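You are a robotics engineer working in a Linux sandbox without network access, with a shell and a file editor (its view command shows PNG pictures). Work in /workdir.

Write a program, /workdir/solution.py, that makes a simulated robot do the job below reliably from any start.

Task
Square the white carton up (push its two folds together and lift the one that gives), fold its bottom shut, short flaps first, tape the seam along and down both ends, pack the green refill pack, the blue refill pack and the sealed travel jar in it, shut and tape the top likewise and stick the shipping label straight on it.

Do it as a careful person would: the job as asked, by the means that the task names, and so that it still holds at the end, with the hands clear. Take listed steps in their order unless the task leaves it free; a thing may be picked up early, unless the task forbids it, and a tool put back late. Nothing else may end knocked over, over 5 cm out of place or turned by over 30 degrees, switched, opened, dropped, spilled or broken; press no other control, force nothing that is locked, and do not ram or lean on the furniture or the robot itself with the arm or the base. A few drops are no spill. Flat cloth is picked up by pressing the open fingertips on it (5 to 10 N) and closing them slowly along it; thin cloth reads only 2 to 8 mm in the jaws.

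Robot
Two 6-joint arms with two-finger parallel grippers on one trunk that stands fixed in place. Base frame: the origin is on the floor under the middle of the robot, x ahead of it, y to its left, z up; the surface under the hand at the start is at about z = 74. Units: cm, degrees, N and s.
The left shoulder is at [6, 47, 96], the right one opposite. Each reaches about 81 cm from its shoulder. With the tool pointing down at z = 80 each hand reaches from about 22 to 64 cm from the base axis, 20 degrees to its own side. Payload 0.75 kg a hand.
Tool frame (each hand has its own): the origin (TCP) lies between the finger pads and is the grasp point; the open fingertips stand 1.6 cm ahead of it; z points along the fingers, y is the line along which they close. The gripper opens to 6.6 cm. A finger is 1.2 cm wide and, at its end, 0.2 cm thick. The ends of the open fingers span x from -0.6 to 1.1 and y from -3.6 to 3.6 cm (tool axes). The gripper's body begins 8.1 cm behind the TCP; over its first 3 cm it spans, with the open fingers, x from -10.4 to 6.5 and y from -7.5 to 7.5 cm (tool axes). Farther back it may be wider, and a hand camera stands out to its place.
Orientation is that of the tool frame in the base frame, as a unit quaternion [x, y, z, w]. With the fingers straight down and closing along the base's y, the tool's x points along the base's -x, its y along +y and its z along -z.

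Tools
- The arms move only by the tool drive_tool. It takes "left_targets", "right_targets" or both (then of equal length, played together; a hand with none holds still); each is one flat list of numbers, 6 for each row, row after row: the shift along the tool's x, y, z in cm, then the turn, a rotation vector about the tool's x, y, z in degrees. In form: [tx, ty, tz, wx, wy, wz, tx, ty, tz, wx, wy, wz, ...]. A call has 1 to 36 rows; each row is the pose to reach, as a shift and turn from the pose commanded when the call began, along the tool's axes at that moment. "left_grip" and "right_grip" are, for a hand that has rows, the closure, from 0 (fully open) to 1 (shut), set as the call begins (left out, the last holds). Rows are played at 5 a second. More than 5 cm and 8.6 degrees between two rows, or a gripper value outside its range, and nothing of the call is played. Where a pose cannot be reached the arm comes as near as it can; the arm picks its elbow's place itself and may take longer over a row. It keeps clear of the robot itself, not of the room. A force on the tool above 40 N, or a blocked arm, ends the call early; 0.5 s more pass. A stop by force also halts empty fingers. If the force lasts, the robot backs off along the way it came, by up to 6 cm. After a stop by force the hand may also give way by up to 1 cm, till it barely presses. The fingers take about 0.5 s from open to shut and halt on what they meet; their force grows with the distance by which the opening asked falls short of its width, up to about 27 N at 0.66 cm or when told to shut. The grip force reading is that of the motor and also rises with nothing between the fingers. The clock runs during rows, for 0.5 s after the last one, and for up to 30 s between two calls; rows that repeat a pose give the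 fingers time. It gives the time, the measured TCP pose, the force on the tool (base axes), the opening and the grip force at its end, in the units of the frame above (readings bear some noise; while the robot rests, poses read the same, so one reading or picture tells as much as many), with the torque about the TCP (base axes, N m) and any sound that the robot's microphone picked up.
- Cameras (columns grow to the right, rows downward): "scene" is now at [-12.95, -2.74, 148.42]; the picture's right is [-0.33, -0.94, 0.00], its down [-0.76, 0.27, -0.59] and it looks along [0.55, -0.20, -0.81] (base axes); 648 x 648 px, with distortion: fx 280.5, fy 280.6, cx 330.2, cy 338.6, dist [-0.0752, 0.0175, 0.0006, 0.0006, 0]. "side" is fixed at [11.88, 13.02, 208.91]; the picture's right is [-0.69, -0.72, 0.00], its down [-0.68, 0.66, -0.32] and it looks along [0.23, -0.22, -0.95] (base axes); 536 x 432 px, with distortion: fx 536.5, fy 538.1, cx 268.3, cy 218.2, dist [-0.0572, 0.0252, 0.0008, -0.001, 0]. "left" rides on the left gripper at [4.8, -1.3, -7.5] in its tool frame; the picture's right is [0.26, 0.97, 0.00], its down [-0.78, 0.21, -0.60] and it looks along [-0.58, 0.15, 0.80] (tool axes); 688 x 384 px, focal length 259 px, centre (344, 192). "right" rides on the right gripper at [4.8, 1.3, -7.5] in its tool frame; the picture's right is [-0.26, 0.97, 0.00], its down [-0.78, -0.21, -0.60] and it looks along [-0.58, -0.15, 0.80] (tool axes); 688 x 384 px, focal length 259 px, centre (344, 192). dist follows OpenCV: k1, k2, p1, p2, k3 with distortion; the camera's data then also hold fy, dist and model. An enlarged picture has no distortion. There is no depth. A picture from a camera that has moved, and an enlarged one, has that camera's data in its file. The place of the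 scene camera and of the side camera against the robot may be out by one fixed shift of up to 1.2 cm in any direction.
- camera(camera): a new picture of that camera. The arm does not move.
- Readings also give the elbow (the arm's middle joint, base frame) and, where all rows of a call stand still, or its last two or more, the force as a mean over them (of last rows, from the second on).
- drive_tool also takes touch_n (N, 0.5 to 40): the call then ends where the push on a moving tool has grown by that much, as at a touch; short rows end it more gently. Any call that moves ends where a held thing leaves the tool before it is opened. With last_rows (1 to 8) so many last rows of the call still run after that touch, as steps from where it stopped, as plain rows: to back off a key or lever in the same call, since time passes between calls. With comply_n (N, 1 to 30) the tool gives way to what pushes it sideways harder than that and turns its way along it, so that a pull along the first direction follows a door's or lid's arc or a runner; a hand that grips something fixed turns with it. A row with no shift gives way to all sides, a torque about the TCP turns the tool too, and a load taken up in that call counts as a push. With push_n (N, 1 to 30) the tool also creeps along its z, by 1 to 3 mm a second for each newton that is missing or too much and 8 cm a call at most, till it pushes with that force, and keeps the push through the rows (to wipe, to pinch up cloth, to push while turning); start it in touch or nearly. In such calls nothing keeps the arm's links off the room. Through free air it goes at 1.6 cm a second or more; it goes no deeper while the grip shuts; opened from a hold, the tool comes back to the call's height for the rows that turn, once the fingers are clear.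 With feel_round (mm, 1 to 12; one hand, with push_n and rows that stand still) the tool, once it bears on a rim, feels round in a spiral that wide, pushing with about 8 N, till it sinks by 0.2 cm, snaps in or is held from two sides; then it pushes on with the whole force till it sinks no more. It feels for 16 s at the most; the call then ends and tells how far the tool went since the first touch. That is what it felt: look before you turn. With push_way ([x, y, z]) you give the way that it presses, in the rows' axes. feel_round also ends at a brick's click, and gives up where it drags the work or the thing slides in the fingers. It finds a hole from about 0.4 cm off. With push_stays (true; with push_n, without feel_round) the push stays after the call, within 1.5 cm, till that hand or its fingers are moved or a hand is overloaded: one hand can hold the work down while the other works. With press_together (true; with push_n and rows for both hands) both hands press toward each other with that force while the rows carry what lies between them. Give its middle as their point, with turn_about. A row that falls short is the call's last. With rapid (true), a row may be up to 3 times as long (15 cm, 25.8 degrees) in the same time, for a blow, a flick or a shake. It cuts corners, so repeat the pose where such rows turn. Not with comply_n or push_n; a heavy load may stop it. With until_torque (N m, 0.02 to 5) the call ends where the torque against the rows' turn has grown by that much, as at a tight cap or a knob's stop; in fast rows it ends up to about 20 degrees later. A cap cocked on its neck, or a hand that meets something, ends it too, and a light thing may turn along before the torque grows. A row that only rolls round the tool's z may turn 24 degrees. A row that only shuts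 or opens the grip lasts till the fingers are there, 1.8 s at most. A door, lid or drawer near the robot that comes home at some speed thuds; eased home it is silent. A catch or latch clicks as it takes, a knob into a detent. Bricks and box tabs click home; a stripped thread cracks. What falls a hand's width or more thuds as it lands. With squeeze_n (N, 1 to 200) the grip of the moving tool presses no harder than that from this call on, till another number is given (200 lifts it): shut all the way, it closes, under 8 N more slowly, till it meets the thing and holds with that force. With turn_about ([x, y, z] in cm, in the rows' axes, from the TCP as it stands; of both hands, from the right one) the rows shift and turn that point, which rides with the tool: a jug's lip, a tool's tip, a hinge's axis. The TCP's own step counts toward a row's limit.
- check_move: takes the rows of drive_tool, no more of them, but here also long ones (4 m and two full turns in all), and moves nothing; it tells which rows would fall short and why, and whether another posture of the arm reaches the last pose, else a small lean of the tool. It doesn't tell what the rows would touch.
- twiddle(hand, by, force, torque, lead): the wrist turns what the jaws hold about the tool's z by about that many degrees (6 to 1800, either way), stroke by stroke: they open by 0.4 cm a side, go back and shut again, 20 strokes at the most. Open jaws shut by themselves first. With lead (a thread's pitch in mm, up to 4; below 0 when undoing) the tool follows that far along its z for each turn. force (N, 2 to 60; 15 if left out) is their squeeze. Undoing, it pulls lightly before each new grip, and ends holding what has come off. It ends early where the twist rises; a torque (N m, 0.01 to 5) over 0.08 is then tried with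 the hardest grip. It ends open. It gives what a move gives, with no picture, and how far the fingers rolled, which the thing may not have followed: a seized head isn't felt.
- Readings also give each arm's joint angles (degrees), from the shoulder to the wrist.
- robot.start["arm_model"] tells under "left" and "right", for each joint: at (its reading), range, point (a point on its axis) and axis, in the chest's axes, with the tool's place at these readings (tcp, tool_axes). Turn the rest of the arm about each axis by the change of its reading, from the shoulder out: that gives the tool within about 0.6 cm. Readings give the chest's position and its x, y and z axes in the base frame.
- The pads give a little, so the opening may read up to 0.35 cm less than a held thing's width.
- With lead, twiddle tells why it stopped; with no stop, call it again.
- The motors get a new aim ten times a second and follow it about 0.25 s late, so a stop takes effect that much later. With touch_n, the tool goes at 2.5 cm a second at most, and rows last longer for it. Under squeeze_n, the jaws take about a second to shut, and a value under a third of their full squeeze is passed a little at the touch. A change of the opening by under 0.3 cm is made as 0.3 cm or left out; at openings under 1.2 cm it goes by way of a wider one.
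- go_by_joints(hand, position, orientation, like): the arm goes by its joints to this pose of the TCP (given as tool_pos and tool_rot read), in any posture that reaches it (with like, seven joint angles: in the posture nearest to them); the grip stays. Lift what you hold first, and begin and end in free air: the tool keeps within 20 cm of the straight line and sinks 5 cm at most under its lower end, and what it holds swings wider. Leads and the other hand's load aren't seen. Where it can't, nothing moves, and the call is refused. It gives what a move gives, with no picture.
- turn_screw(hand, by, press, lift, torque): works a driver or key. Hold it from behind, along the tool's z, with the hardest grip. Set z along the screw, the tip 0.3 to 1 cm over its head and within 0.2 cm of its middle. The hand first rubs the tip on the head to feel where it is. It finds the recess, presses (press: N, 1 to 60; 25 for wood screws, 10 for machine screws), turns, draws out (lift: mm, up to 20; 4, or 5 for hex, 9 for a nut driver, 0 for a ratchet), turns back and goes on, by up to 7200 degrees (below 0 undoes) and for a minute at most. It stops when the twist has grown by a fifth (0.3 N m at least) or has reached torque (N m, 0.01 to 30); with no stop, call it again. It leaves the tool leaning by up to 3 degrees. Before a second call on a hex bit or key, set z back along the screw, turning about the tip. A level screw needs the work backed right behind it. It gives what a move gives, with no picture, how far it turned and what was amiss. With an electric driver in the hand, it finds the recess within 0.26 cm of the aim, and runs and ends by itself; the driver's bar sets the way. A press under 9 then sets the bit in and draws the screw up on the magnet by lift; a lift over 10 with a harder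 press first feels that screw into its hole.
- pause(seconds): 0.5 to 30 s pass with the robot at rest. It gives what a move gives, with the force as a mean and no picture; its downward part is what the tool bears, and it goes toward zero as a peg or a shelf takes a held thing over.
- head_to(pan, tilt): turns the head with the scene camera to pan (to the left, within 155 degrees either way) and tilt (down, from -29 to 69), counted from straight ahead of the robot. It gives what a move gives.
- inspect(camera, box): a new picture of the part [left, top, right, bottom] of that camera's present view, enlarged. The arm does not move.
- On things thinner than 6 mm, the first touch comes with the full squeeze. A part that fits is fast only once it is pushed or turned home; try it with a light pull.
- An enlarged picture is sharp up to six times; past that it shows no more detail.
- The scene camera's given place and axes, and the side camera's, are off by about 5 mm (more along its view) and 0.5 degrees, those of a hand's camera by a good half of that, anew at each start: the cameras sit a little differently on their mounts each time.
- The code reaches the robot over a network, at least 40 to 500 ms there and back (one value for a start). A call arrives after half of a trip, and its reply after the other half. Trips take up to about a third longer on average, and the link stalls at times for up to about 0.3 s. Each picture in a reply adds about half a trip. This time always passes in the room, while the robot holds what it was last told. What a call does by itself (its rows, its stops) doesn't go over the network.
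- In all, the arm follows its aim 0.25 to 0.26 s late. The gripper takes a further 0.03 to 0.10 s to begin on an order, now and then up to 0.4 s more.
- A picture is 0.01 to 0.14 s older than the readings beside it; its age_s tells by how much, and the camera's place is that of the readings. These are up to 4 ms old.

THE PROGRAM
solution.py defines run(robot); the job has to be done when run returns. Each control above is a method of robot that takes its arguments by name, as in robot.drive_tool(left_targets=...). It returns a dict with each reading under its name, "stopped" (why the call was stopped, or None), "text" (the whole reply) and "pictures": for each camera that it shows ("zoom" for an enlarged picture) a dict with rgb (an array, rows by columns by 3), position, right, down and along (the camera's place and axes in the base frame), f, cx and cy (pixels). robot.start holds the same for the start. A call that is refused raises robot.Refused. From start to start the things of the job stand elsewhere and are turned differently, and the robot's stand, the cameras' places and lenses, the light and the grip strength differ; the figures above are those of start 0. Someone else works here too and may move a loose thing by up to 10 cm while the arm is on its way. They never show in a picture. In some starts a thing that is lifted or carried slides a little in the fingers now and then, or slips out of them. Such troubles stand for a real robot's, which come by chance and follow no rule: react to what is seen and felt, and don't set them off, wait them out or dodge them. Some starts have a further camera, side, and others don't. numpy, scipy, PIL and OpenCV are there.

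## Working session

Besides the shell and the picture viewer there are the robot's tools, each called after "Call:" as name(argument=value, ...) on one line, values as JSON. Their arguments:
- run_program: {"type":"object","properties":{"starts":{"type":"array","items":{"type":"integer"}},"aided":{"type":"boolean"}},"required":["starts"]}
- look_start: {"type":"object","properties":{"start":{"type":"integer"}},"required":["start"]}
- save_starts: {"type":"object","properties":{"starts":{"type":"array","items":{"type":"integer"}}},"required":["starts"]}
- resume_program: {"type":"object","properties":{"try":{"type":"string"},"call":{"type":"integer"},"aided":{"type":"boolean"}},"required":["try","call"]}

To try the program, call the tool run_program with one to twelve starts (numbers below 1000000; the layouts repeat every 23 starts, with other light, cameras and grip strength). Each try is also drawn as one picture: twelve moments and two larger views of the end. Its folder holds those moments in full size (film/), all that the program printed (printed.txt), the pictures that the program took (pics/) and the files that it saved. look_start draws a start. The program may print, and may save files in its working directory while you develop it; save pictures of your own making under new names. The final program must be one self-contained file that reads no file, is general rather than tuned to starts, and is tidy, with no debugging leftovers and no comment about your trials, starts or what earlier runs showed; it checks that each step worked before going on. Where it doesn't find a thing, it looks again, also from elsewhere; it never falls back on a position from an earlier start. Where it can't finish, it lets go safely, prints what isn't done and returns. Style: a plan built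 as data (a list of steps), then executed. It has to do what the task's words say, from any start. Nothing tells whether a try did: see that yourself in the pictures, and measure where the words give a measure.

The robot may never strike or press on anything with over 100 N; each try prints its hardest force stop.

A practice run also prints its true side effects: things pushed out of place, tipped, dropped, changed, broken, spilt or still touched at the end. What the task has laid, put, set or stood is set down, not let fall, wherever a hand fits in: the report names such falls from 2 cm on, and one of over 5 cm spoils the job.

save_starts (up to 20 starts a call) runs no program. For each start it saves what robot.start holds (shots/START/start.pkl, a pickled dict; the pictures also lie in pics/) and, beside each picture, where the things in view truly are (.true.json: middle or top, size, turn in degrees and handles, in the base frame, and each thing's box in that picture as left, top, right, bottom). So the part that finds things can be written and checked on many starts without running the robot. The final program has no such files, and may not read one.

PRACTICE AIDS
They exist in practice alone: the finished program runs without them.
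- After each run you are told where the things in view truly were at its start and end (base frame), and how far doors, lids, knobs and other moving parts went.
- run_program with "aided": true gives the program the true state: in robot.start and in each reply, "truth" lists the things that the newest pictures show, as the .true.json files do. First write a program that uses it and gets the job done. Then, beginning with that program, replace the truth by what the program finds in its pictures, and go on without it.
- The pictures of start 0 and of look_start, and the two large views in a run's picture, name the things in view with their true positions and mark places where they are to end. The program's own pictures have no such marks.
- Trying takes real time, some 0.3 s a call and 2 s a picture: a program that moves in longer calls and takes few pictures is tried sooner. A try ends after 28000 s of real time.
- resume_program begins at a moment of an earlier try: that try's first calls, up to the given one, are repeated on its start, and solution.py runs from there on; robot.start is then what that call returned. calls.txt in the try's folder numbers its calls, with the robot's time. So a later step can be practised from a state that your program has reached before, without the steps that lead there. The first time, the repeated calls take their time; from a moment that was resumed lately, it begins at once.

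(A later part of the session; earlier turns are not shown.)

```bash
cd /workdir && wc -l src/*.py dev/*.py && cat src/a_geo.py && cat src/b_arm.py
```

```text
   126 src/a_geo.py
   296 src/b_arm.py
   174 src/c_eye.py
   154 src/d_fit.py
   102 src/d_model.py
   160 src/e_sight.py
    64 src/e_ways.py
   388 src/f_job.py
   128 dev/aid.py
    17 dev/c1.py
     9 dev/draw.py
    72 dev/dry.py
    14 dev/e1.py
    28 dev/e10.py
    22 dev/e11.py
    24 dev/e12.py
    30 dev/e13.py
    19 dev/e14.py
    21 dev/e15.py
    24 dev/e16.py
    16 dev/e17.py
    15 dev/e18.py
    25 dev/e19.py
    27 dev/e2.py
    17 dev/e20.py
    17 dev/e21.py
    22 dev/e22.py
     8 dev/e23.py
    18 dev/e24.py
    19 dev/e25.py
    36 dev/e26.py
    37 dev/e27.py
    10 dev/e28.py
    33 dev/e29.py
    19 dev/e3.py
    39 dev/e30.py
    39 dev/e31.py
    25 dev/e32.py
    27 dev/e33.py
    21 dev/e34.py
    12 dev/e35.py
    10 dev/e36.py
    16 dev/e37.py
    10 dev/e38.py
    15 dev/e39.py
    33 dev/e4.py
    12 dev/e40.py
    10 dev/e41.py
    16 dev/e42.py
    11 dev/e43.py
    12 dev/e44.py
    13 dev/e45.py
    10 dev/e46.py
    11 dev/e47.py
     9 dev/e48.py
    19 dev/e49.py
    12 dev/e5.py
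    15 dev/e50.py
    28 dev/e51.py
    12 dev/e52.py
    30 dev/e6.py
    29 dev/e7.py
    18 dev/e8.py
    18 dev/e9.py
    37 dev/gun0.py
    48 dev/kin.py
    36 dev/lay.py
    72 dev/lib0.py
   161 dev/lib1.py
     6 dev/s1.py
    28 dev/s2.py
     7 dev/see.py
    38 dev/viz.py
   115 dev/x0.py
    44 dev/x1.py
    17 dev/x2.py
     6 dev/x3.py
  3338 total
"""Square, shut, tape, pack and label a carton with two arms and the scene camera.

Lengths are in cm and angles in degrees; a pose is a 4 x 4 matrix in the base frame.
The job is the list PLAN at the end of this file.
"""
from itertools import product

import cv2
import numpy as np
from scipy.optimize import least_squares
from scipy.sparse.csgraph import dijkstra
from scipy.spatial.transform import Rotation

X, Y, Z = np.eye(3)
TABLE = 74.0


class Trouble(Exception):
    """A step did not come out as it should."""


# ---------------------------------------------------------------- geometry

def vec(*values):
    return np.array(values, float)


def unit(v):
    return np.asarray(v, float) / np.linalg.norm(v, axis=-1, keepdims=True)


def norm(v):
    return np.linalg.norm(v, axis=-1)


def cos(angle):
    return np.cos(np.radians(angle))


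def sin(angle):
    return np.sin(np.radians(angle))


def atan(y, x):
    return np.degrees(np.arctan2(y, x))


def wrap(angle, period=360):
    return (angle + period / 2) % period - period / 2


def shift(*v):
    pose = np.eye(4)
    pose[:3, 3] = np.ravel(v)
    return pose


def spin(axis, angle, at=None):
    """Turn about an axis through the point `at`; many angles give many poses."""
    x, y, z = unit(axis)
    cross = np.array([[0, -z, y, 0], [z, 0, -x, 0], [-y, x, 0, 0], [0, 0, 0, 0]])
    angle = np.asarray(angle, float)[..., None, None]
    pose = np.eye(4) + sin(angle) * cross + (1 - cos(angle)) * (cross @ cross)
    return pose if at is None else shift(at) @ pose @ shift(-np.asarray(at))


def screw(move, turn):
    """The pose with this shift and this rotation vector."""
    pose = shift(move)
    pose[:3, :3] = Rotation.from_rotvec(turn, degrees=True).as_matrix()
    return pose


def frame(point, z, y):
    """The pose at `point` with this z axis and its y axis as near to `y` as can be."""
    pose, z = shift(point), unit(z)
    x = unit(np.cross(y, z))
    pose[:3, :3] = np.column_stack([x, np.cross(z, x), z])
    return pose


def level(x, y, z, yaw):
    return shift(x, y, z) @ spin(Z, yaw)


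def spot(pose):
    return np.asarray(pose)[..., :3, 3]


def heading(pose):
    return atan(pose[1, 0], pose[0, 0])


def inverse(pose):
    return np.linalg.inv(pose)


def carry(pose, points):
    return np.asarray(points, float) @ np.swapaxes(pose[..., :3, :3], -1, -2) + (
        spot(pose) if pose.ndim == 2 else spot(pose)[..., None, :])


def turn_of(pose):
    return Rotation.from_matrix(pose[..., :3, :3]).as_rotvec(degrees=True)


def between(a, b, share):
    return shift(share * (spot(b) - spot(a))) @ a @ screw(0 * Z, share * turn_of(inverse(a) @ b))


def strides(a, b, step, turn):
    """How many rows it takes from one pose to another."""
    return max(norm(spot(b) - spot(a)) / step, norm(turn_of(inverse(a) @ b)) / turn)


def corners(half):
    return np.array(list(product(*[(-h, h) for h in half])), float)


def box_gap(box, balls):
    """The gap between a box (pose, half sizes) and balls (x, y, z, radius)."""
    pose, half = box
    over = np.abs((balls[..., :3] - spot(pose)) @ pose[:3, :3]) - half
    return norm(np.maximum(over, 0)) + np.minimum(over.max(-1), 0) - balls[..., 3]


# ---------------------------------------------------------------- arms

UPPER, BEND, FORE, HAND = 30.594, 11.31, 30.0, 19.97
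JOINT_LOW = vec(-175, -104, 2, -175, 8, -175)
JOINT_HIGH = vec(175, 70, 178, 175, 126, 175)
REACH = 59.0
FLANGE = frame(HAND * X, X, Y)
TIP, OPEN = vec(0.35, 0, 1.6), 6.6
PLATFORM = (shift(-15, 0, 78), vec(30, 70, 5.3))
MAST = (shift(-15, 0, 115), vec(6, 6, 40))
FINGER_BALLS = [(0.3, 0.2, 1.0, 0.6), (0, 0.5, -1.2, 1.3), (0, 1.0, -4.6, 2.6)]
BODY_BALLS = [(0, y, -8.9, 2.6) for y in (-5.5, -2, 2, 5.5)] + [
    (-0.4, 0, -12, 3), (-5, 0, -12.5, 1.8), (-8.2, 0, -12.4, 3.1), (0, 0, -16, 3.6), (0, 0, -20, 4)]


def tool(tip, z, y):
    """The pose with the middle of the fingertips at `tip`, pointing along z, closing along y."""
    return frame(tip, z, y) @ shift(-TIP)


def slanted(tip, swing, dip):
    """The hand pointing along y, swung toward x and dipped; its jaws are level, its big camera below."""
    return shift(tip) @ spin(Z, -swing) @ spin(X, -dip) @ tool(0 * Z, Y, X)


def rolled(way, angle):
    """The same way with the hand rolled about its fingertips."""
    return np.asarray(way) @ spin(Z, angle, TIP)


def either(way, swings=(0,)):
    """A way with both rolls of the hand, and swung about the upright through the fingertips."""
    ways = [[spin(Z, swing, carry(pose, TIP)) @ pose for pose in way] for swing in swings]
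    return np.array([rolled(way, roll) for way in ways for roll in (0, 180)])


class Arm:
    """One arm, always in the posture with the elbow up and the wrist bent forward."""

    def __init__(self, name):
        self.name = name
        self.side = 1 if name == 'left' else -1
        self.shoulder = vec(6, 47 * self.side, 96)
        self.zero = np.zeros(9)            # errors of the joint readings, then of the mount
        self.sag = np.zeros(6)             # by how much the joints stay off their command
        self.load = np.zeros((0, 4))       # balls around what the hand carries, in tool axes
        self.read = self.sent = None       # measured and commanded pose, as the motors have them
        self.gap, self.force, self.adrift = OPEN, 0 * Z, False

    def chain(self, q):
        """The elbow's place and the tool's pose at these joint angles."""
        q = np.moveaxis(q, -1, 0)
        elbow = shift(self.shoulder) @ spin(Z, q[0]) @ spin(Y, q[1] + BEND) @ shift(UPPER * Z)
        wrist = elbow @ spin(Y, q[2] - BEND - 90) @ shift(FORE * X)
        return spot(elbow), wrist @ spin(X, q[3]) @ spin(Y, q[4]) @ spin(X, q[5]) @ FLANGE

    def wrist(self, pose):
        return spot(pose) - HAND * pose[..., :3, 2] - self.shoulder

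    def joints(self, pose):
        pose = np.asarray(pose)
        x, y, z = np.moveaxis(self.wrist(pose), -1, 0)
        fold = (x * x + y * y + z * z - UPPER ** 2 - FORE ** 2) / (2 * UPPER * FORE)
        fold = np.degrees(np.arccos(np.clip(fold, -1, 1)))
        lift = atan(np.hypot(x, y), z) - atan(FORE * sin(fold), UPPER + FORE * cos(fold))
        m = spin(Y, 90 - lift - fold) @ spin(Z, -atan(y, x)) @ pose @ inverse(FLANGE)
        return np.stack([atan(y, x), lift - BEND, fold + BEND, atan(m[..., 1, 0], -m[..., 2, 0]),
                         np.degrees(np.arccos(np.clip(m[..., 0, 0], -1, 1))),
                         atan(m[..., 0, 1], m[..., 0, 2])], -1)

    def true(self, read, zero=None):
        zero = self.zero if zero is None else zero
        return shift(zero[6:]) @ self.chain(self.joints(read) + zero[:6])[1]

    def to_send(self, pose):
        return self.chain(self.joints(shift(-self.zero[6:]) @ pose) - self.zero[:6] - self.sag)[1]

    @property
    def pose(self):
        return self.true(self.read)

    @property
    def aim(self):
        return self.true(self.sent, self.zero + np.r_[self.sag, 0, 0, 0])

    @property
    def lag(self):
        """The shift that makes up for how far the hand trails its command."""
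        return shift(spot(self.aim) - spot(self.pose))

    def pushing(self, way, force):
        """The options of a move that keeps pushing this way."""
        return dict(push_n=force, push_way=(unit(way) @ self.aim[:3, :3]).tolist())

    def ease(self, poses):
        """How far inside its reach and joint limits (4 degrees to the cm) the arm is at each pose."""
        poses = np.asarray(poses)
        q = self.joints(poses)
        limits = np.minimum(q - JOINT_LOW, JOINT_HIGH - q).min(-1) / 4
        return np.minimum(limits, REACH - norm(self.wrist(poses)))

    def passes(self, a, b):
        """Whether the arm can go straight from one pose to the other."""
        poses = np.array([between(a, b, share) for share in np.linspace(0, 1, 12)])
        return self.ease(poses).min() > 0 and np.abs(np.diff(self.joints(poses), axis=0)).max() < 40

    def balls(self, poses, gap=None, loaded=True):
        """Balls around the fingers, the hand, its load and the forearm."""
        poses = np.asarray(poses)
        gap = self.gap if gap is None else gap
        own = np.array([(x, s * (y + gap / 2), z, r) for x, y, z, r in FINGER_BALLS for s in (-1, 1)]
                       + BODY_BALLS + [(5.1, -1.3 * self.side, -7.6, 1.6)] + list(self.load) * loaded)
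        hand = carry(poses, own[:, :3])
        wrist = (self.wrist(poses) + self.shoulder)[..., None, :]
        elbow = self.chain(self.joints(poses))[0][..., None, :]
        places = np.concatenate([hand, wrist + (elbow - wrist) * np.linspace(0.2, 1, 5)[:, None]], -2)
        radii = np.broadcast_to(np.r_[own[:, 3], [4.0] * 5][:, None], places.shape[:-1] + (1,))
        return np.concatenate([places, radii], -1)


def ball_gap(these, those):
    """The least gap between two sets of balls."""
    apart = norm(these[..., :, None, :3] - those[..., None, :, :3])
    return (apart - these[..., :, None, 3] - those[..., None, :, 3]).min((-1, -2))


class Driver:
    """Moves the two arms along lines, and through free air around the things on the table."""

    def __init__(self, robot):
        self.robot = robot
        self.left, self.right = self.arms = Arm('left'), Arm('right')
        self.blocks = {}                   # name -> box that the arms keep clear of
        self.heard = ''
        self.note(robot.start)
        for arm in self.arms:
            arm.sent, arm.adrift = arm.read, True

    def other(self, arm):
        return self.right if arm is self.left else self.left

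    def note(self, reply):
        self.reply = reply
        self.heard += ' '.join(line for line in reply.get('text', '').split('\n') if 'heard' in line)
        for arm in self.arms:
            arm.read = shift(reply[arm.name + '_tool_pos'])
            arm.read[:3, :3] = Rotation.from_quat(reply[arm.name + '_tool_rot']).as_matrix()
            arm.gap = reply[arm.name + '_width']
            arm.force = np.array(reply[arm.name + '_contact_force'])

    def play(self, paths, gaps=None, **options):
        """Play rows of poses, {arm: poses}; tells whether they all ran."""
        count = max(map(len, paths.values()))
        for arm, path in paths.items():
            if arm.ease(path).min() < -1.2:
                raise Trouble(f'the {arm.name} arm cannot reach far enough')
        paths = {arm: arm.to_send(np.array(list(path) + [path[-1]] * (count - len(path))))
                 for arm, path in paths.items()}
        for arm, gap in (gaps or {}).items():
            options[arm.name + '_grip'] = float(np.clip(1 - gap / OPEN, 0, 1))
        for first in range(0, count, 36):
            for arm, path in paths.items():
                rows = inverse(arm.sent) @ path[first:first + 36]
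                options[arm.name + '_targets'] = np.hstack([spot(rows), turn_of(rows)]).ravel().tolist()
            self.note(self.robot.drive_tool(**options))
            short = bool(self.reply['stopped']) or 'out of reach' in self.reply['text']
            for arm, path in paths.items():
                arm.sent = arm.chain(arm.joints(arm.read) - arm.sag)[1] if short else path[first:first + 36][-1]
                if 'push_n' in options and not short:
                    way = arm.sent[:3, :3] @ options.get('push_way', Z)
                    arm.sent = shift(way * (0.4 - spot(arm.lag) @ way)) @ arm.sent
                arm.adrift |= short or 'push_n' in options
            if short:
                return False
        return True

    def lines(self, ways, gaps=None, step=2.0, turn=6.0, rest=1, **options):
        """Move in straight lines through the poses of {arm: poses}, both arms in step."""
        ways = {arm: [arm.aim] + list(np.reshape(way, (-1, 4, 4))) for arm, way in ways.items()}
        paths = {arm: [] for arm in ways}
        for i in range(1, min(map(len, ways.values()))):
            count = 1 + int(max(strides(way[i - 1], way[i], step, turn) for way in ways.values()))
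            for arm, way in ways.items():
                paths[arm] += [between(way[i - 1], way[i], (k + 1) / count) for k in range(count)]
        return self.play({arm: path + path[-1:] * rest for arm, path in paths.items()}, gaps, **options)

    def line(self, arm, way, gap=None, **options):
        return self.lines({arm: way}, None if gap is None else {arm: gap}, **options)

    def nudge(self, arm, move, **options):
        return self.line(arm, shift(move) @ arm.aim, **options)

    def grip(self, arm, gap, squeeze=200):
        self.line(arm, arm.aim, gap, rest=3 if squeeze == 200 else 6, squeeze_n=squeeze)
        return arm.gap

    def settle(self, arm, goal, within=0.2, axes=(1, 1, 1), **options):
        """Take up the sag and the lag of the soft joints."""
        for _ in range(3):
            miss = (spot(goal) - spot(arm.pose)) * axes
            if norm(miss) < within or norm(miss) > 4.5:
                break
            self.nudge(arm, miss, **options)

    def room(self, arm, poses, skip=(), gap=None, at_work=False):
        """The least gap between the arm, at each pose, and what it must not touch.

        At work the fingers may touch the table, the hand may come close to it, and the other arm is left out.
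        """
        balls = arm.balls(poses, gap)
        boxes = [PLATFORM, MAST] + [box for name, box in self.blocks.items() if name not in skip]
        gaps = [box_gap(box, balls).min(-1) for box in boxes]
        gaps.append(((balls[..., 2] - balls[..., 3])[..., 6 * at_work:].min(-1) - TABLE) * (40 if at_work else 1))
        if not at_work:
            gaps.append(ball_gap(balls, self.other(arm).balls(self.other(arm).pose)) - 1)
        return np.min(gaps, 0)

    def merit(self, arm, ways, skip=(), gap=OPEN):
        """The margin that the arm has all along each way of key poses."""
        ways = np.asarray(ways)
        merit = arm.ease(ways).min(-1)
        if ways.shape[-3] > 1:
            merit = np.where(np.abs(np.diff(arm.joints(ways), axis=-2)).max((-1, -2)) > 150, -20.0, merit)
        merit, hopeful = np.array(merit), merit > -3
        merit[hopeful] = np.minimum(merit[hopeful], self.room(arm, ways[hopeful], skip, gap, True).min(-1))
        return merit

    def choose(self, arm, ways, skip=(), gap=OPEN):
        """The best of several ways to do one thing; of nearly equal ones, the first."""
        merit = np.minimum(self.merit(arm, ways, skip, gap), 4)
        return np.asarray(ways)[np.argmax(merit > merit.max() - 0.5)]

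    def route(self, arm, goal, gap, upright):
        """Poses that lead clear of everything to the goal: the shortest way through a road map."""
        rng = np.random.default_rng(0)
        ends = np.array([arm.aim, goal])
        near = np.minimum(self.room(arm, ends, gap=gap) - 0.3, 2.5)

        def leg(a, b):
            share = np.linspace(0, 1, 3 + int(np.abs(q[a] - q[b]).max() / 2.5))
            if upright:
                return np.array([between(nodes[a], nodes[b], s) for s in share])
            return arm.chain(q[a] + np.outer(share, q[b] - q[a]))[1]

        def free(poses):
            needs = [n + 0.4 * norm(spot(poses) - spot(end)) + 0.05 * norm(turn_of(inverse(end) @ poses))
                     for n, end in zip(near, ends)]
            needed = np.minimum(np.minimum(*needs), 2.5)
            return (self.room(arm, poses, gap=gap) >= needed) & (arm.ease(poses) > -1)

        nodes = list(ends) + [shift(0, 0, up) @ end @ shift(0, 0, -back) for end in ends
                              for up in (0, 5, 10, 16, 24) for back in (0, 6, 12) if up or back]
        nodes += [shift(rng.normal((-3, 4 * arm.side, 12), 9)) @ between(*ends, rng.random())
                  for _ in range(120)]
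        nodes = np.array(nodes)
        nodes = nodes[free(nodes) | (np.arange(len(nodes)) < 2)]
        q = arm.joints(nodes)
        cost = 2 + norm(spot(nodes)[:, None] - spot(nodes)) + 0.15 * norm(q[:, None] - q)
        legs = {}
        for _ in range(600):
            before = dijkstra(cost, indices=0, return_predecessors=True)[1]
            if before[1] < 0:
                break
            way = [1]
            while way[0]:
                way.insert(0, before[way[0]])
            for a, b in zip(way, way[1:]):
                if (a, b) not in legs:
                    legs[a, b] = poses = leg(a, b)
                    if not free(poses).all() or np.abs(np.diff(arm.joints(poses), axis=0)).max() > 40:
                        cost[a, b] = cost[b, a] = 0
                        break
            else:
                return np.concatenate([legs[pair] for pair in zip(way, way[1:])])
        raise Trouble(f'no free way for the {arm.name} arm')

    def travel(self, arm, goal, gap=None, upright=False, step=4.0, turn=7.5):
        """Go through free air; `upright` keeps a load from being tipped on the way."""
        if arm.ease(goal) < -1:
            raise Trouble(f'the {arm.name} arm cannot reach far enough')
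        poses = self.route(arm, goal, max(arm.gap, gap or 0), upright)
        length = np.r_[0, np.cumsum([strides(a, b, step, turn) + 1e-6 for a, b in zip(poses, poses[1:])])]
        marks = np.interp(np.linspace(0, length[-1], 2 + int(length[-1]))[1:], length, np.arange(len(poses)))
        path = [between(poses[int(m)], poses[min(int(m) + 1, len(poses) - 1)], m % 1) for m in marks]
        if not self.play({arm: path + path[-1:]}, None if gap is None else {arm: gap}):
            raise Trouble(f'the {arm.name} arm was stopped on its way')
        if arm.adrift:
            self.note(self.robot.go_by_joints(
                hand=arm.name, position=spot(arm.sent).tolist(), like=self.reply[arm.name + '_joint angles'],
                orientation=Rotation.from_matrix(arm.sent[:3, :3]).as_quat().tolist()))
            arm.adrift = False

    def park(self, arm, gap=None):
        self.travel(arm, frame((22, 52 if arm is self.left else -70, 108), -Z, Y), gap)
```

```bash
cd /workdir && cat src/e_ways.py && cat src/f_job.py
```

```text
# ---------------------------------------------------------------- the ways of the hands
# A way is a list of key poses in the frame of the thing worked on; most come as several ways to choose from.


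def holds(name):
    """Ways to hold one of the goods, in its own axes."""
    depth = GOODS[name][2] - 2.4
    turns, offsets = (range(0, 360, 30), [0]) if name == 'jar' else ((0, 180), (0, 3.5, -3.5))
    return np.array([spin(Z, turn) @ shift(x, 0, depth + 1) @ spin(Y, -tilt) @ tool((0, 0, -1), -Z, Y)
                     for x, tilt, turn in product(offsets, (0, 20, -20, 40, -40), turns)])


DRAG = tool((8, 0, 1.3), -Z, X)
STOP = either([tool((x, 0, z), (sin(50), 0, -cos(50)), X) for x, z in ((-12.8, 0.15), (-17, 3))], (0, 20, -20))
LIP = shift(0, -11.3, 2 * SIDE + CARD / 2) @ spin(Z, 25) @ spin(X, -15) @ frame(0 * Z, Y, Z)


def at_fold(x, z, tilt=30):
    """The leading corner of the shut fingertips at this place."""
    return tool((x + 0.6 * cos(tilt), 0, z - 0.6 * sin(tilt)), (-sin(tilt), 0, -cos(tilt)), -Y)


def astride_fold(shear, above=0.0):
    """One fingertip of the open hand on the upper wall, the other behind the right one."""
    x, z = 11 + 15 * cos(shear), 2 * CARD + 15 * sin(shear)
    behind = np.interp(shear, (62, 90, 120, 145), (-1.2, 0.35, 1.9, 3.2))
    return tool((x + behind - 3.0, 0, z - 1.4 + above), (-sin(25), 0, -cos(25)), X)


def short_flap(end, flare=0.0):
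    """Ways for the open hand to fold the short flap of one end (-1 left, 1 right) down, and to pinch it."""
    def way(lean):
        tips = [(12.6 + flare, 11), (12.4 + flare, 6.5), (10.6, 4.6), (9, 3), (7.6, 1), (7.2, -0.8), (7.4, -2.7)]
        gaps = [OPEN] * len(tips) + [0.8]
        across = vec(end * cos(lean), 0, -sin(lean))
        return [tool(vec(end * x, 0, z) + across * gap / 2, (-end * sin(lean), 0, -cos(lean)), X)
                for (x, z), gap in zip(tips + [(END - 0.5, -2.7)], gaps)]

    leans = (0, 8, 16, 22) if end < 0 else (0,)
    return np.concatenate([either(way(lean)) @ shift(-1.2, 0, 0) for lean in leans])


FLAP_ARC = [(11.5, 6.5)] + [(SIDE + 0.3 * cos(a) - 5.5 * sin(a), 5.5 * cos(a) + 0.5 * sin(a)) for a in (-12, 15, 40, 65, 90)]
FAR_FLAP = np.array([[slanted((2.5, y, z), swing, 45) for y, z in FLAP_ARC] for swing in (-130, -110)])
NEAR_FLAP = np.array([[slanted((1.5, -y, 1.4 * z - 1.5), 35, 35) for y, z in FLAP_ARC]])
NEAR_STOP = np.array([slanted((2, -y, 2.4), 35, 35) for y in (8.6, 7, 6, 7, 8)])
SEAM = np.array([[slanted((-0.5, y, z), 12, 29) for y, z in ((-1, 8), (0, 5.2), (1.4, 2.8), (1.9, 1.2), (1.9, 0.5))]])
STEADY = np.array([[slanted((-3, -5.5, z), 35, 35) for z in (2.5, 0.4)]])


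PITCH = 50
TAPING = [(-14.5, -5, 10), (-12.6, -2, 12), (0, 1.4, 35), (12.6, -6, 60), (13.5, -6, 30)]


def gun_at(x, z, lean):
    """The gun with its roller at this place over the seam, its handle leaning to the right."""
    return frame((x, 0, z), Y, (-cos(lean), 0, sin(lean)))


def gun_hold(pitch):
    """The hand on the gun's handle, in the gun's axes; at pitch 0 the fingers point to the nose."""
    return frame(GUN_GRIP, (cos(pitch), 0, sin(pitch)), Y)


# ---------------------------------------------------------------- the job

class Job(Sight):
    """The steps of the job. `flat` is the frame of the lying carton, in the middle of the wall that it
    lies on; `top` is that of the standing one, in the middle of its upper end. In both, x runs along the
    long walls to the robot's right, y away from the robot and z up."""

    def __init__(self, robot):
        super().__init__(robot)
        self.left, self.right = self.driver.arms

    # ---- choosing places

    def clearance(self, poses, balls, skip=()):
        """The gap between a thing made of balls, at each pose, and the other things."""
        boxes = [PLATFORM] + [box for name, box in self.driver.blocks.items() if name not in skip]
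        balls = placed(np.asarray(poses), balls)
        return np.min([box_gap(box, balls).min(-1) for box in boxes], 0)

    def footing(self, poses, points):
        """How far inside the table's front edge these points of a thing stay."""
        return carry(np.asarray(poses), points)[..., 0].min(-1) - self.edge

    def station(self, places, merit, moves, wish, now=None):
        """The place at which the arms have room for all moves, [(arm, ways)], as near as can be to a wish.

        merit(places) is the room that the carton itself has. If the place `now` is nearly as good, it is kept.
        """
        def rated(places, floor):
            rating = merit(places)
            for arm, ways in moves:
                keep = rating > min(rating.max() - 6, floor)
                places, rating = places[keep], rating[keep]
                rating = np.minimum(rating, self.driver.merit(arm, places[:, None, None] @ np.asarray(ways), ['carton']).max(1))
            return places, np.minimum(rating, 2.5)

        places, rating = rated(places, -1)
        away = norm(spot(places) - spot(wish)) + 0.2 * norm(turn_of(inverse(wish) @ places))
        best = np.argmax(rating - 0.04 * away)
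        self.margin = rating[best]
        if now is not None and (rated(now[None], -1)[1][0] > min(rating[best] - 0.8, 1.2)
                                or strides(now, places[best], 1.6, 5) < 1):
            return now
        return places[best]

    def grid(self, z, ys, yaws):
        return np.array([level(x, y, z, yaw) for x, y, yaw in product(self.edge + np.arange(4, 21, 1.5), ys, yaws)])

    def clear_away(self, arm, up=6):
        """Lift a hand off what it touches, and park it."""
        self.driver.nudge(arm, up * Z)
        self.driver.park(arm)

    # ---- getting to know the place

    def survey(self):
        driver, calibration = self.driver, self.calibration
        driver.blocks = {'unseen': (shift(45, -15, 78), vec(40, 70, 6.5)), 'leaflet': (shift(78, -20, 87), vec(20, 40, 14))}
        for arm in driver.arms:
            driver.park(arm, OPEN)
        backdrop = self.eye.look(vec(50, -12, TABLE), 55)
        for arm in driver.arms:
            lags = []
            for pose in calibration.poses(arm, backdrop, 8):
                driver.travel(arm, pose)
                calibration.sight(arm)
                lags.append(arm.joints(arm.read) - arm.joints(arm.sent))
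            arm.sag[1:3] = np.mean(lags, 0)[1:3]
            driver.park(arm)
        calibration.solve()
        if len(calibration.sightings) < 16 or np.median(norm(calibration.misses(calibration.errors))) > 0.2:
            raise Trouble('the fingertips were not seen well enough')
        self.see_all()
        for arm in driver.arms:
            ways = [[tool((x, y, TABLE + z), -Z, Y) for z in (5, -1)]
                    for x in self.edge + np.arange(6, 25, 2) for y in np.arange(-30 + 35 * (arm is self.left), 40, 3)]
            above, below = driver.choose(arm, ways, gap=0)
            driver.travel(arm, above, 0)
            driver.line(arm, shift(-3 * Z) @ above)
            if not driver.line(arm, shift(-1.5 * Z) @ below, step=0.3, touch_n=8):
                if abs(carry(arm.pose, TIP)[2] - TABLE) < 1:
                    calibration.touches.append((arm, arm.read))
            self.clear_away(arm)
        calibration.solve()
        self.see_all()

    # ---- the goods

    def take(self, arm, name, grasp):
        """Pick one of the goods up; tells whether it is in the hand."""
        driver = self.driver
        driver.travel(arm, shift(8 * Z) @ self.goods[name] @ grasp, OPEN)
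        if not self.see_item_from(arm, name):
            return False
        pose = self.goods[name] @ grasp
        driver.line(arm, [shift(5 * Z) @ pose, shift(2.2 * Z) @ pose], step=1.5)
        driver.settle(arm, shift(2.2 * Z) @ pose)
        driver.nudge(arm, -2.4 * Z, step=1, touch_n=20)
        held = abs(driver.grip(arm, 0) - 2 * GOODS[name][1] + 0.15) < 0.5
        if held:
            del driver.blocks[name]
            self.hold = inverse(arm.pose) @ self.goods[name]
            arm.load = placed(self.hold, box_balls(GOODS[name]))
        driver.line(arm, shift(4 * Z) @ arm.aim, None if held else OPEN, step=1)
        return held

    def move_item(self, arm, name, spots):
        """Set one of the goods down on the first of these spots that suits the arm."""
        driver, start = self.driver, self.goods[name]
        grasps = holds(name)
        merit = driver.merit(arm, np.stack(np.broadcast_arrays(start @ grasps, spots[:, None] @ grasps), 2), [name])
        merit = np.minimum(merit, self.clearance(spots, box_balls(GOODS[name]), [name])[:, None] - 2)
        for k, g in zip(*np.unravel_index(np.argsort(-np.minimum(merit, 2.4).round(), None, 'stable'), merit.shape)):
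            if merit[k, g] < 0:
                return False
            if arm.passes(shift(6 * Z) @ start @ grasps[g], shift(6 * Z) @ spots[k] @ grasps[g]):
                break
        if self.take(arm, name, grasps[g]):
            goal = spots[k] @ inverse(self.hold)
            driver.travel(arm, shift(3 * Z) @ goal, upright=True, step=3)
            driver.line(arm, shift(-0.7 * Z) @ goal, step=0.6)
            driver.grip(arm, OPEN)
            arm.load = arm.load[:0]
            self.set_item(name, spots[k])
            driver.nudge(arm, 9 * Z)
            if self.see_item_from(arm, name):
                return True
        driver.park(arm)
        self.see_item(name)
        return True

    def spots(self, name, ys, yaws, depth=60):
        xs = np.arange(depth, self.edge + 7.5, -2.5)
        return np.array([level(x, y, TABLE + GOODS[name][2], yaw) for y, x, yaw in product(ys, xs, yaws)])

    def clear_goods(self):
        """Stand the goods at the left, out of the way of the carton and the left hand."""
        for _ in range(8):
            waiting = [name for name, pose in self.goods.items()
                       if carry(pose, corners(GOODS[name]))[:, 1].min() < (23 if name == 'jar' else 16)]
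            waiting.sort(key=lambda name: -self.goods[name][1, 3])
            if not waiting:
                return self.driver.park(self.left)
            if not any(self.move_item(self.left, name, self.spots(name, range(38, 27 if name == 'jar' else 19, -4), (0, 180)))
                       for name in waiting):
                self.driver.park(self.left)
                self.move_item(self.right, waiting[0], self.spots(waiting[0], (8, 5, 2, -1), range(0, 360, 45), 45))
                self.driver.park(self.right)
        raise Trouble('the goods could not be moved out of the way')

    # ---- squaring the carton up

    def squaring_place(self):
        def merit(places):
            return np.minimum(self.clearance(places, tube_balls((2, 45, 90, 115, 135)), ['carton']),
                              self.footing(places, [(-END, -2, 0), (28, -2, 0)]))

        return self.station(self.grid(TABLE, np.arange(-30, -3), [heading(self.flat)]), merit, [
            (self.left, STOP), (self.right, [[at_fold(27.5, 0.8), at_fold(13, 15)]]),
            (self.right, either([astride_fold(a) for a in (30, 90, 135)])), (self.right, either([DRAG])),
            (self.right, either([LIP, LIP @ shift(0, 0, -5)]))], self.flat, self.flat)

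    def drag_flat(self):
        """Draw the flat carton to where both hands reach its folds."""
        driver, arm = self.driver, self.right
        for _ in range(5):
            self.see_lying()
            start, goal = self.flat, self.squaring_place()
            if goal is start:
                return
            vias = between(start, goal, 0.5), shift((spot(goal) - spot(start)) * X) @ start
            ways = [[between(a, b, s) for a, b in ((start, via), (via, goal)) for s in np.linspace(0, 1, 5)] for via in vias]
            way = np.array(max(ways, key=lambda way: min(2, self.clearance(way[2:], tube_balls([2]), ['carton']).min())))
            way = driver.choose(arm, either(way @ DRAG), ['carton'])
            driver.travel(arm, shift(5 * Z) @ way[0], OPEN)
            if not self.see_lying():
                driver.line(arm, way[0], step=0.8)
                driver.line(arm, way, step=1, push_n=7)
                driver.settle(arm, way[-1], 0.5, X + Y, push_n=7)
                driver.nudge(arm, 8 * Z)
                self.flat = goal
        raise Trouble('the flat carton could not be drawn into reach')

    def feel_table(self, arm, pose):
        """Touch the table at this pose; tells by how much the hand stands higher than it should there."""
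        self.driver.line(arm, shift(1.2 * Z) @ pose, step=1.5)
        self.driver.line(arm, shift(-1.4 * Z) @ pose, step=0.3, touch_n=7)
        return np.clip(arm.pose[2, 3] - pose[2, 3], -0.5, 0.5)

    def open_folds(self, height):
        """Push the two folds together and lift the right one, which the fingertips meet at this height."""
        driver, left, right = self.driver, self.left, self.right
        stop, back = driver.choose(left, self.flat @ STOP, ['carton'], 0)
        driver.travel(left, back, 0)
        driver.travel(right, self.flat @ at_fold(28, 4), 0)
        if self.see_lying((6, 6, 15)):
            return
        stop = shift(0, 0, self.feel_table(left, stop)) @ stop
        driver.nudge(left, 2.6 * self.flat[:3, 0], step=0.6)
        flat = self.flat @ shift(0, 0, self.feel_table(right, self.flat @ at_fold(27.5, 0.6)))
        driver.settle(right, flat @ at_fold(27.2, height), 0.1, Z)
        flat = shift(spot(right.lag) * Z) @ flat
        way = flat @ [at_fold(x, z) for x, z in ((27, height), (23.5, height), (22.5, 4.5), (22, 6), (21, 10))]
        driver.line(right, way[1:], step=0.5)
        if norm(carry(right.pose, TIP) - carry(left.pose, TIP)) < 36.6:
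            arc = flat @ [at_fold(9.3 + 15 * cos(a), 15 * sin(a)) for a in (40, 55, 70, 82)]
            driver.line(right, arc, step=0.8, touch_n=22)
            driver.line(right, [*arc[-2::-1], flat @ at_fold(26, 8), flat @ at_fold(30, 9)], step=1.5)
            self.shear = 25
        else:
            driver.line(right, [way[2], flat @ at_fold(25, 2), flat @ at_fold(28.5, 2)], step=0.8)
        self.see_lying((4, 4, 10), 24)

    def bend_over(self):
        """Push the walls on as far as they go, pressing down on them to keep the carton from sliding."""
        driver, left, right = self.driver, self.left, self.right
        flat, first = self.flat, self.shear
        keys = flat @ [astride_fold(a) for a in (first, 90, 135)]
        roll = inverse(keys[0]) @ driver.choose(right, either(keys), ['carton'])[0]

        def arc(angles, above):
            return flat @ shift(-1.2, 0, above) @ [astride_fold(a) for a in angles] @ roll

        driver.travel(right, flat @ shift(2.5, 0, 4.5) @ astride_fold(first) @ roll, OPEN)
        driver.line(right, flat @ shift(1.5, 0, 0.3) @ astride_fold(first) @ roll, step=1)
        driver.line(right, arc(np.linspace(first, max(first, 84), 6), 0.3), step=0.8)
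        driver.line(right, right.aim, rest=6, push_stays=True, **right.pushing(-Z, 10))
        if carry(left.pose, TIP)[2] < TABLE + 3:
            driver.line(left, shift(3 * Z - 5 * flat[:3, 0]) @ left.aim)
            driver.park(left)
        way = arc(np.linspace(max(first, 84), 135, 6), 0)
        driver.line(right, shift(spot(right.aim) - spot(way[0])) @ way[1:], step=0.6, rest=8, **right.pushing(-Z, 10))
        driver.line(right, [*arc((125, 110, 95), 1.5), *arc([85], 7)], step=1)
        self.shear = 85
        self.see_lying((6, 6, 25), 50)

    def square_up(self):
        """Open the flat carton, and bend its walls so far past the square that they spring back to it."""
        for height in (0.8, 0.95, 0.65, 0.8, 1.05, 0.7, 0.8, 0.9):
            if self.shear < 15:
                self.open_folds(height)
            if self.shear >= 15:
                self.bend_over()
            if self.shear > 76:
                return
        raise Trouble('the carton does not stay square')

    def stand_up(self):
        """Take the upper bottom flap and stand the carton on its top flaps."""
        driver, arm = self.driver, self.right
        middle = self.flat @ shift(SIDE * cos(self.shear), 0, SIDE + CARD / 2)
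        lip = inverse(middle) @ self.flat @ shift(2 * SIDE * cos(self.shear), 0, 0) @ LIP
        upright = shift(-WALL * Z) @ spin(X, -90)
        goal = self.closing_place(ON_FLAPS, [(arm, either([shift(z * Z) @ upright @ lip for z in (0, 7)]))])
        end = goal @ upright
        way = driver.choose(arm, either([middle @ lip, shift(12 * Z) @ middle @ lip,
                                         shift(10 * Z) @ between(middle, end, 0.5) @ lip, shift(6 * Z) @ end @ lip]), ['carton'])
        driver.travel(arm, way[0] @ shift(0, 0, -6), 5.5)
        driver.line(arm, way[0], step=1.5)
        if not 0.05 < driver.grip(arm, 0) < 0.8:
            raise Trouble('the flap was missed')
        del driver.blocks['carton']
        driver.line(arm, way[1:], step=1.5, turn=5, rest=3)
        self.top, self.flaps = goal, np.zeros(4)
        driver.nudge(arm, -6.3 * Z, step=0.7)
        driver.grip(arm, 4.5)
        driver.line(arm, arm.aim @ shift(0, 0, -7))
        self.see_standing()

    # ---- folding an end shut

    def standing_place(self, z, moves, y, now=None):
        def merit(places):
            return np.minimum(self.clearance(places, box_balls((END, SIDE, 13.6), (0, 0, -6)), ['carton']) - 1,
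                              self.footing(places, corners((END, SIDE, 0))) + 1)

        places = self.grid(z, np.arange(-22, 7, 1.5), range(-120, -59, 5))
        return self.station(places, merit, moves, level(self.edge + 11, y, z, -90), now)

    def closing_place(self, z, moves=(), now=None):
        taping = [[gun_at(*key) @ gun_hold(PITCH) for key in TAPING]]
        return self.standing_place(z, [
            (self.left, SEAM[:, [0, -1]]), (self.right, taping),
            (self.left, NEAR_FLAP[:, [0, -1]]),
            (self.left, short_flap(-1)[:, [0, -1]]), (self.right, short_flap(1)[:, [0, -1]]),
            (self.right, FAR_FLAP[:, [0, -1]]), (self.left, STEADY), *moves], -13, now)

    def fold_short_flaps(self):
        """Fold each against the other hand and pinch it to its wall; so held, the carton is set right."""
        driver, left, right = self.driver, self.left, self.right
        goal = self.closing_place(self.top[2, 3])
        for _ in range(5):
            ways = {}
            for arm, flare in zip(driver.arms, FLAP * np.maximum(-sin(self.flaps), 0)):
                own = short_flap(-arm.side, flare)
                ways[arm] = driver.choose(arm, np.hstack([self.top @ own, goal @ own[:, [-1, -2, 0]]]), ['carton'])
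                driver.travel(arm, ways[arm][0], OPEN)
            if self.see_standing(give=(12, 12, 12, 12)):
                continue
            driver.line(left, [ways[left][1], self.top @ shift(1.2, 0, -4.5) @ inverse(self.top) @ ways[left][1]], step=1.2)
            for arm in right, left:
                driver.line(arm, ways[arm][1:7], step=0.9, touch_n=30)
                driver.line(arm, ways[arm][7], 0.3, step=0.9, rest=5)
            driver.lines({arm: shift(0.8 * Z) @ way[7:9] for arm, way in ways.items()}, step=1, turn=3)
            driver.lines({arm: arm.lag @ way[8] for arm, way in ways.items()}, step=1, rest=3)
            driver.lines({arm: [way[9], shift(13 * Z) @ way[9]] for arm, way in ways.items()},
                         dict.fromkeys(ways, OPEN), step=1.5)
            self.flaps[:2], self.shear, self.top = 100, 90, goal
            self.see_standing((8, 8, 25), (90, 90, 15, 15))
            if self.flaps[:2].min() > 89:
                return
        raise Trouble('the short flaps do not stay shut')

    def fold_long_flaps(self):
        """Fold each against the other hand; then the left one lies across the seam and holds both."""
        driver, left, right = self.driver, self.left, self.right
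        far = driver.choose(right, self.top @ FAR_FLAP, ['carton'], 0)
        driver.travel(left, self.top @ NEAR_FLAP[0, 0], 0)
        driver.travel(right, far[0], 0)
        driver.lines({left: self.top @ NEAR_STOP, right: far[1:]}, step=0.9, touch_n=30)
        driver.line(right, right.aim, rest=5, push_stays=True, **right.pushing(-Z, 10))
        driver.line(left, self.top @ NEAR_FLAP[0, 0])
        self.flaps[3] = 88
        self.see_standing((4, 4, 15), (0, 0, 20, 60))
        near = self.top @ NEAR_FLAP[0]
        driver.line(left, near[1:], step=0.9, touch_n=30)
        driver.line(left, [near[-2], near[-3], shift(3 * Z) @ near[-3]], step=1.5)
        self.flaps[2] = 50
        self.see_standing((4, 4, 15), (0, 0, 30, 15))
        seam = self.top @ SEAM[0]
        driver.line(left, seam[0])
        driver.settle(left, seam[0], 0.3)
        driver.line(left, left.lag @ seam[1:], step=0.8, touch_n=30)
        driver.line(left, left.aim, rest=6, push_stays=True, **left.pushing(-Z, 10))
        driver.nudge(right, 10 * Z + 3 * self.top[:3, 0])
        self.flaps[2] = 88
        self.set_standing(self.top)
        driver.park(right)
        self.see_standing((3, 3, 10), (0, 0, 0, 0))
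        _, across, height = carry(inverse(self.top) @ left.pose, TIP)
        if across < 0.7 or abs(height - 0.5) > 1:
            raise Trouble('the long flaps are not shut')

    # ---- taping

    def set_hold(self, hold):
        self.hold = hold
        self.right.load = placed(hold, GUN_BALLS)

    def grip_gun(self):
        driver, arm = self.driver, self.right
        for _ in range(5):
            self.see_gun()
            grips = np.array([gun_hold(tilt - 90) for tilt in (10, 25, 0, 35)])
            grip = inverse(self.gun) @ driver.choose(arm, np.array([shift(z * Z) @ self.gun @ grips for z in (0, 9)]).swapaxes(0, 1), ['gun'])[0]
            driver.travel(arm, shift(9 * Z) @ self.gun @ grip, 5)
            if self.see_gun_from(arm):
                driver.line(arm, [shift(z * Z) @ self.gun @ grip for z in (6, 3.5)], step=1.5)
                driver.settle(arm, shift(3.5 * Z) @ self.gun @ grip)
                driver.nudge(arm, -3.7 * Z, step=1, touch_n=20)
                if abs(driver.grip(arm, 0) - 2.2) < 0.5:
                    return
                driver.line(arm, shift(7 * Z) @ arm.aim, 5)
            driver.park(arm)
        raise Trouble('the tape gun could not be gripped')

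    def airing_place(self):
        """Where the gun can hang, nose down, while the hand swings about its handle."""
        places = np.array([level(x, y, z, yaw) @ spin(Y, 90) @ shift(-GUN_GRIP)
                           for x, y, z, yaw in product(range(30, 55, 4), range(-62, -25, 4), (106, 110, 115), (0, -20, 20))])
        merit = self.driver.merit(self.right, places[:, None] @ [gun_hold(pitch) for pitch in (10, 35, 60, 85)], ['gun'])
        merit = np.minimum(merit, self.clearance(places, GUN_BALLS, ['gun']) - 5)
        return places[np.argmax(np.minimum(merit, 3) - 0.02 * norm(spot(places) - spot(self.gun)))]

    def take_gun(self):
        """Lift the gun till it hangs, and swing the hand on round to the side of its steel plate."""
        driver, arm = self.driver, self.right
        self.grip_gun()
        del driver.blocks['gun']
        place = self.airing_place()
        start, end = arm.aim, place @ gun_hold(20)
        driver.line(arm, [shift(9 * Z) @ start, shift(0, 0, 103 - between(start, end, 0.5)[2, 3]) @ between(start, end, 0.5), end], step=1.5, turn=4)
        self.shot('hang')
        driver.line(arm, [place @ gun_hold(pitch) for pitch in (45, PITCH + 22)], turn=4, rest=3)
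        self.shot('swung')
        driver.line(arm, place @ gun_hold(PITCH), turn=4, rest=3)
        self.set_hold(inverse(gun_hold(PITCH)))
        self.shot('back')
```

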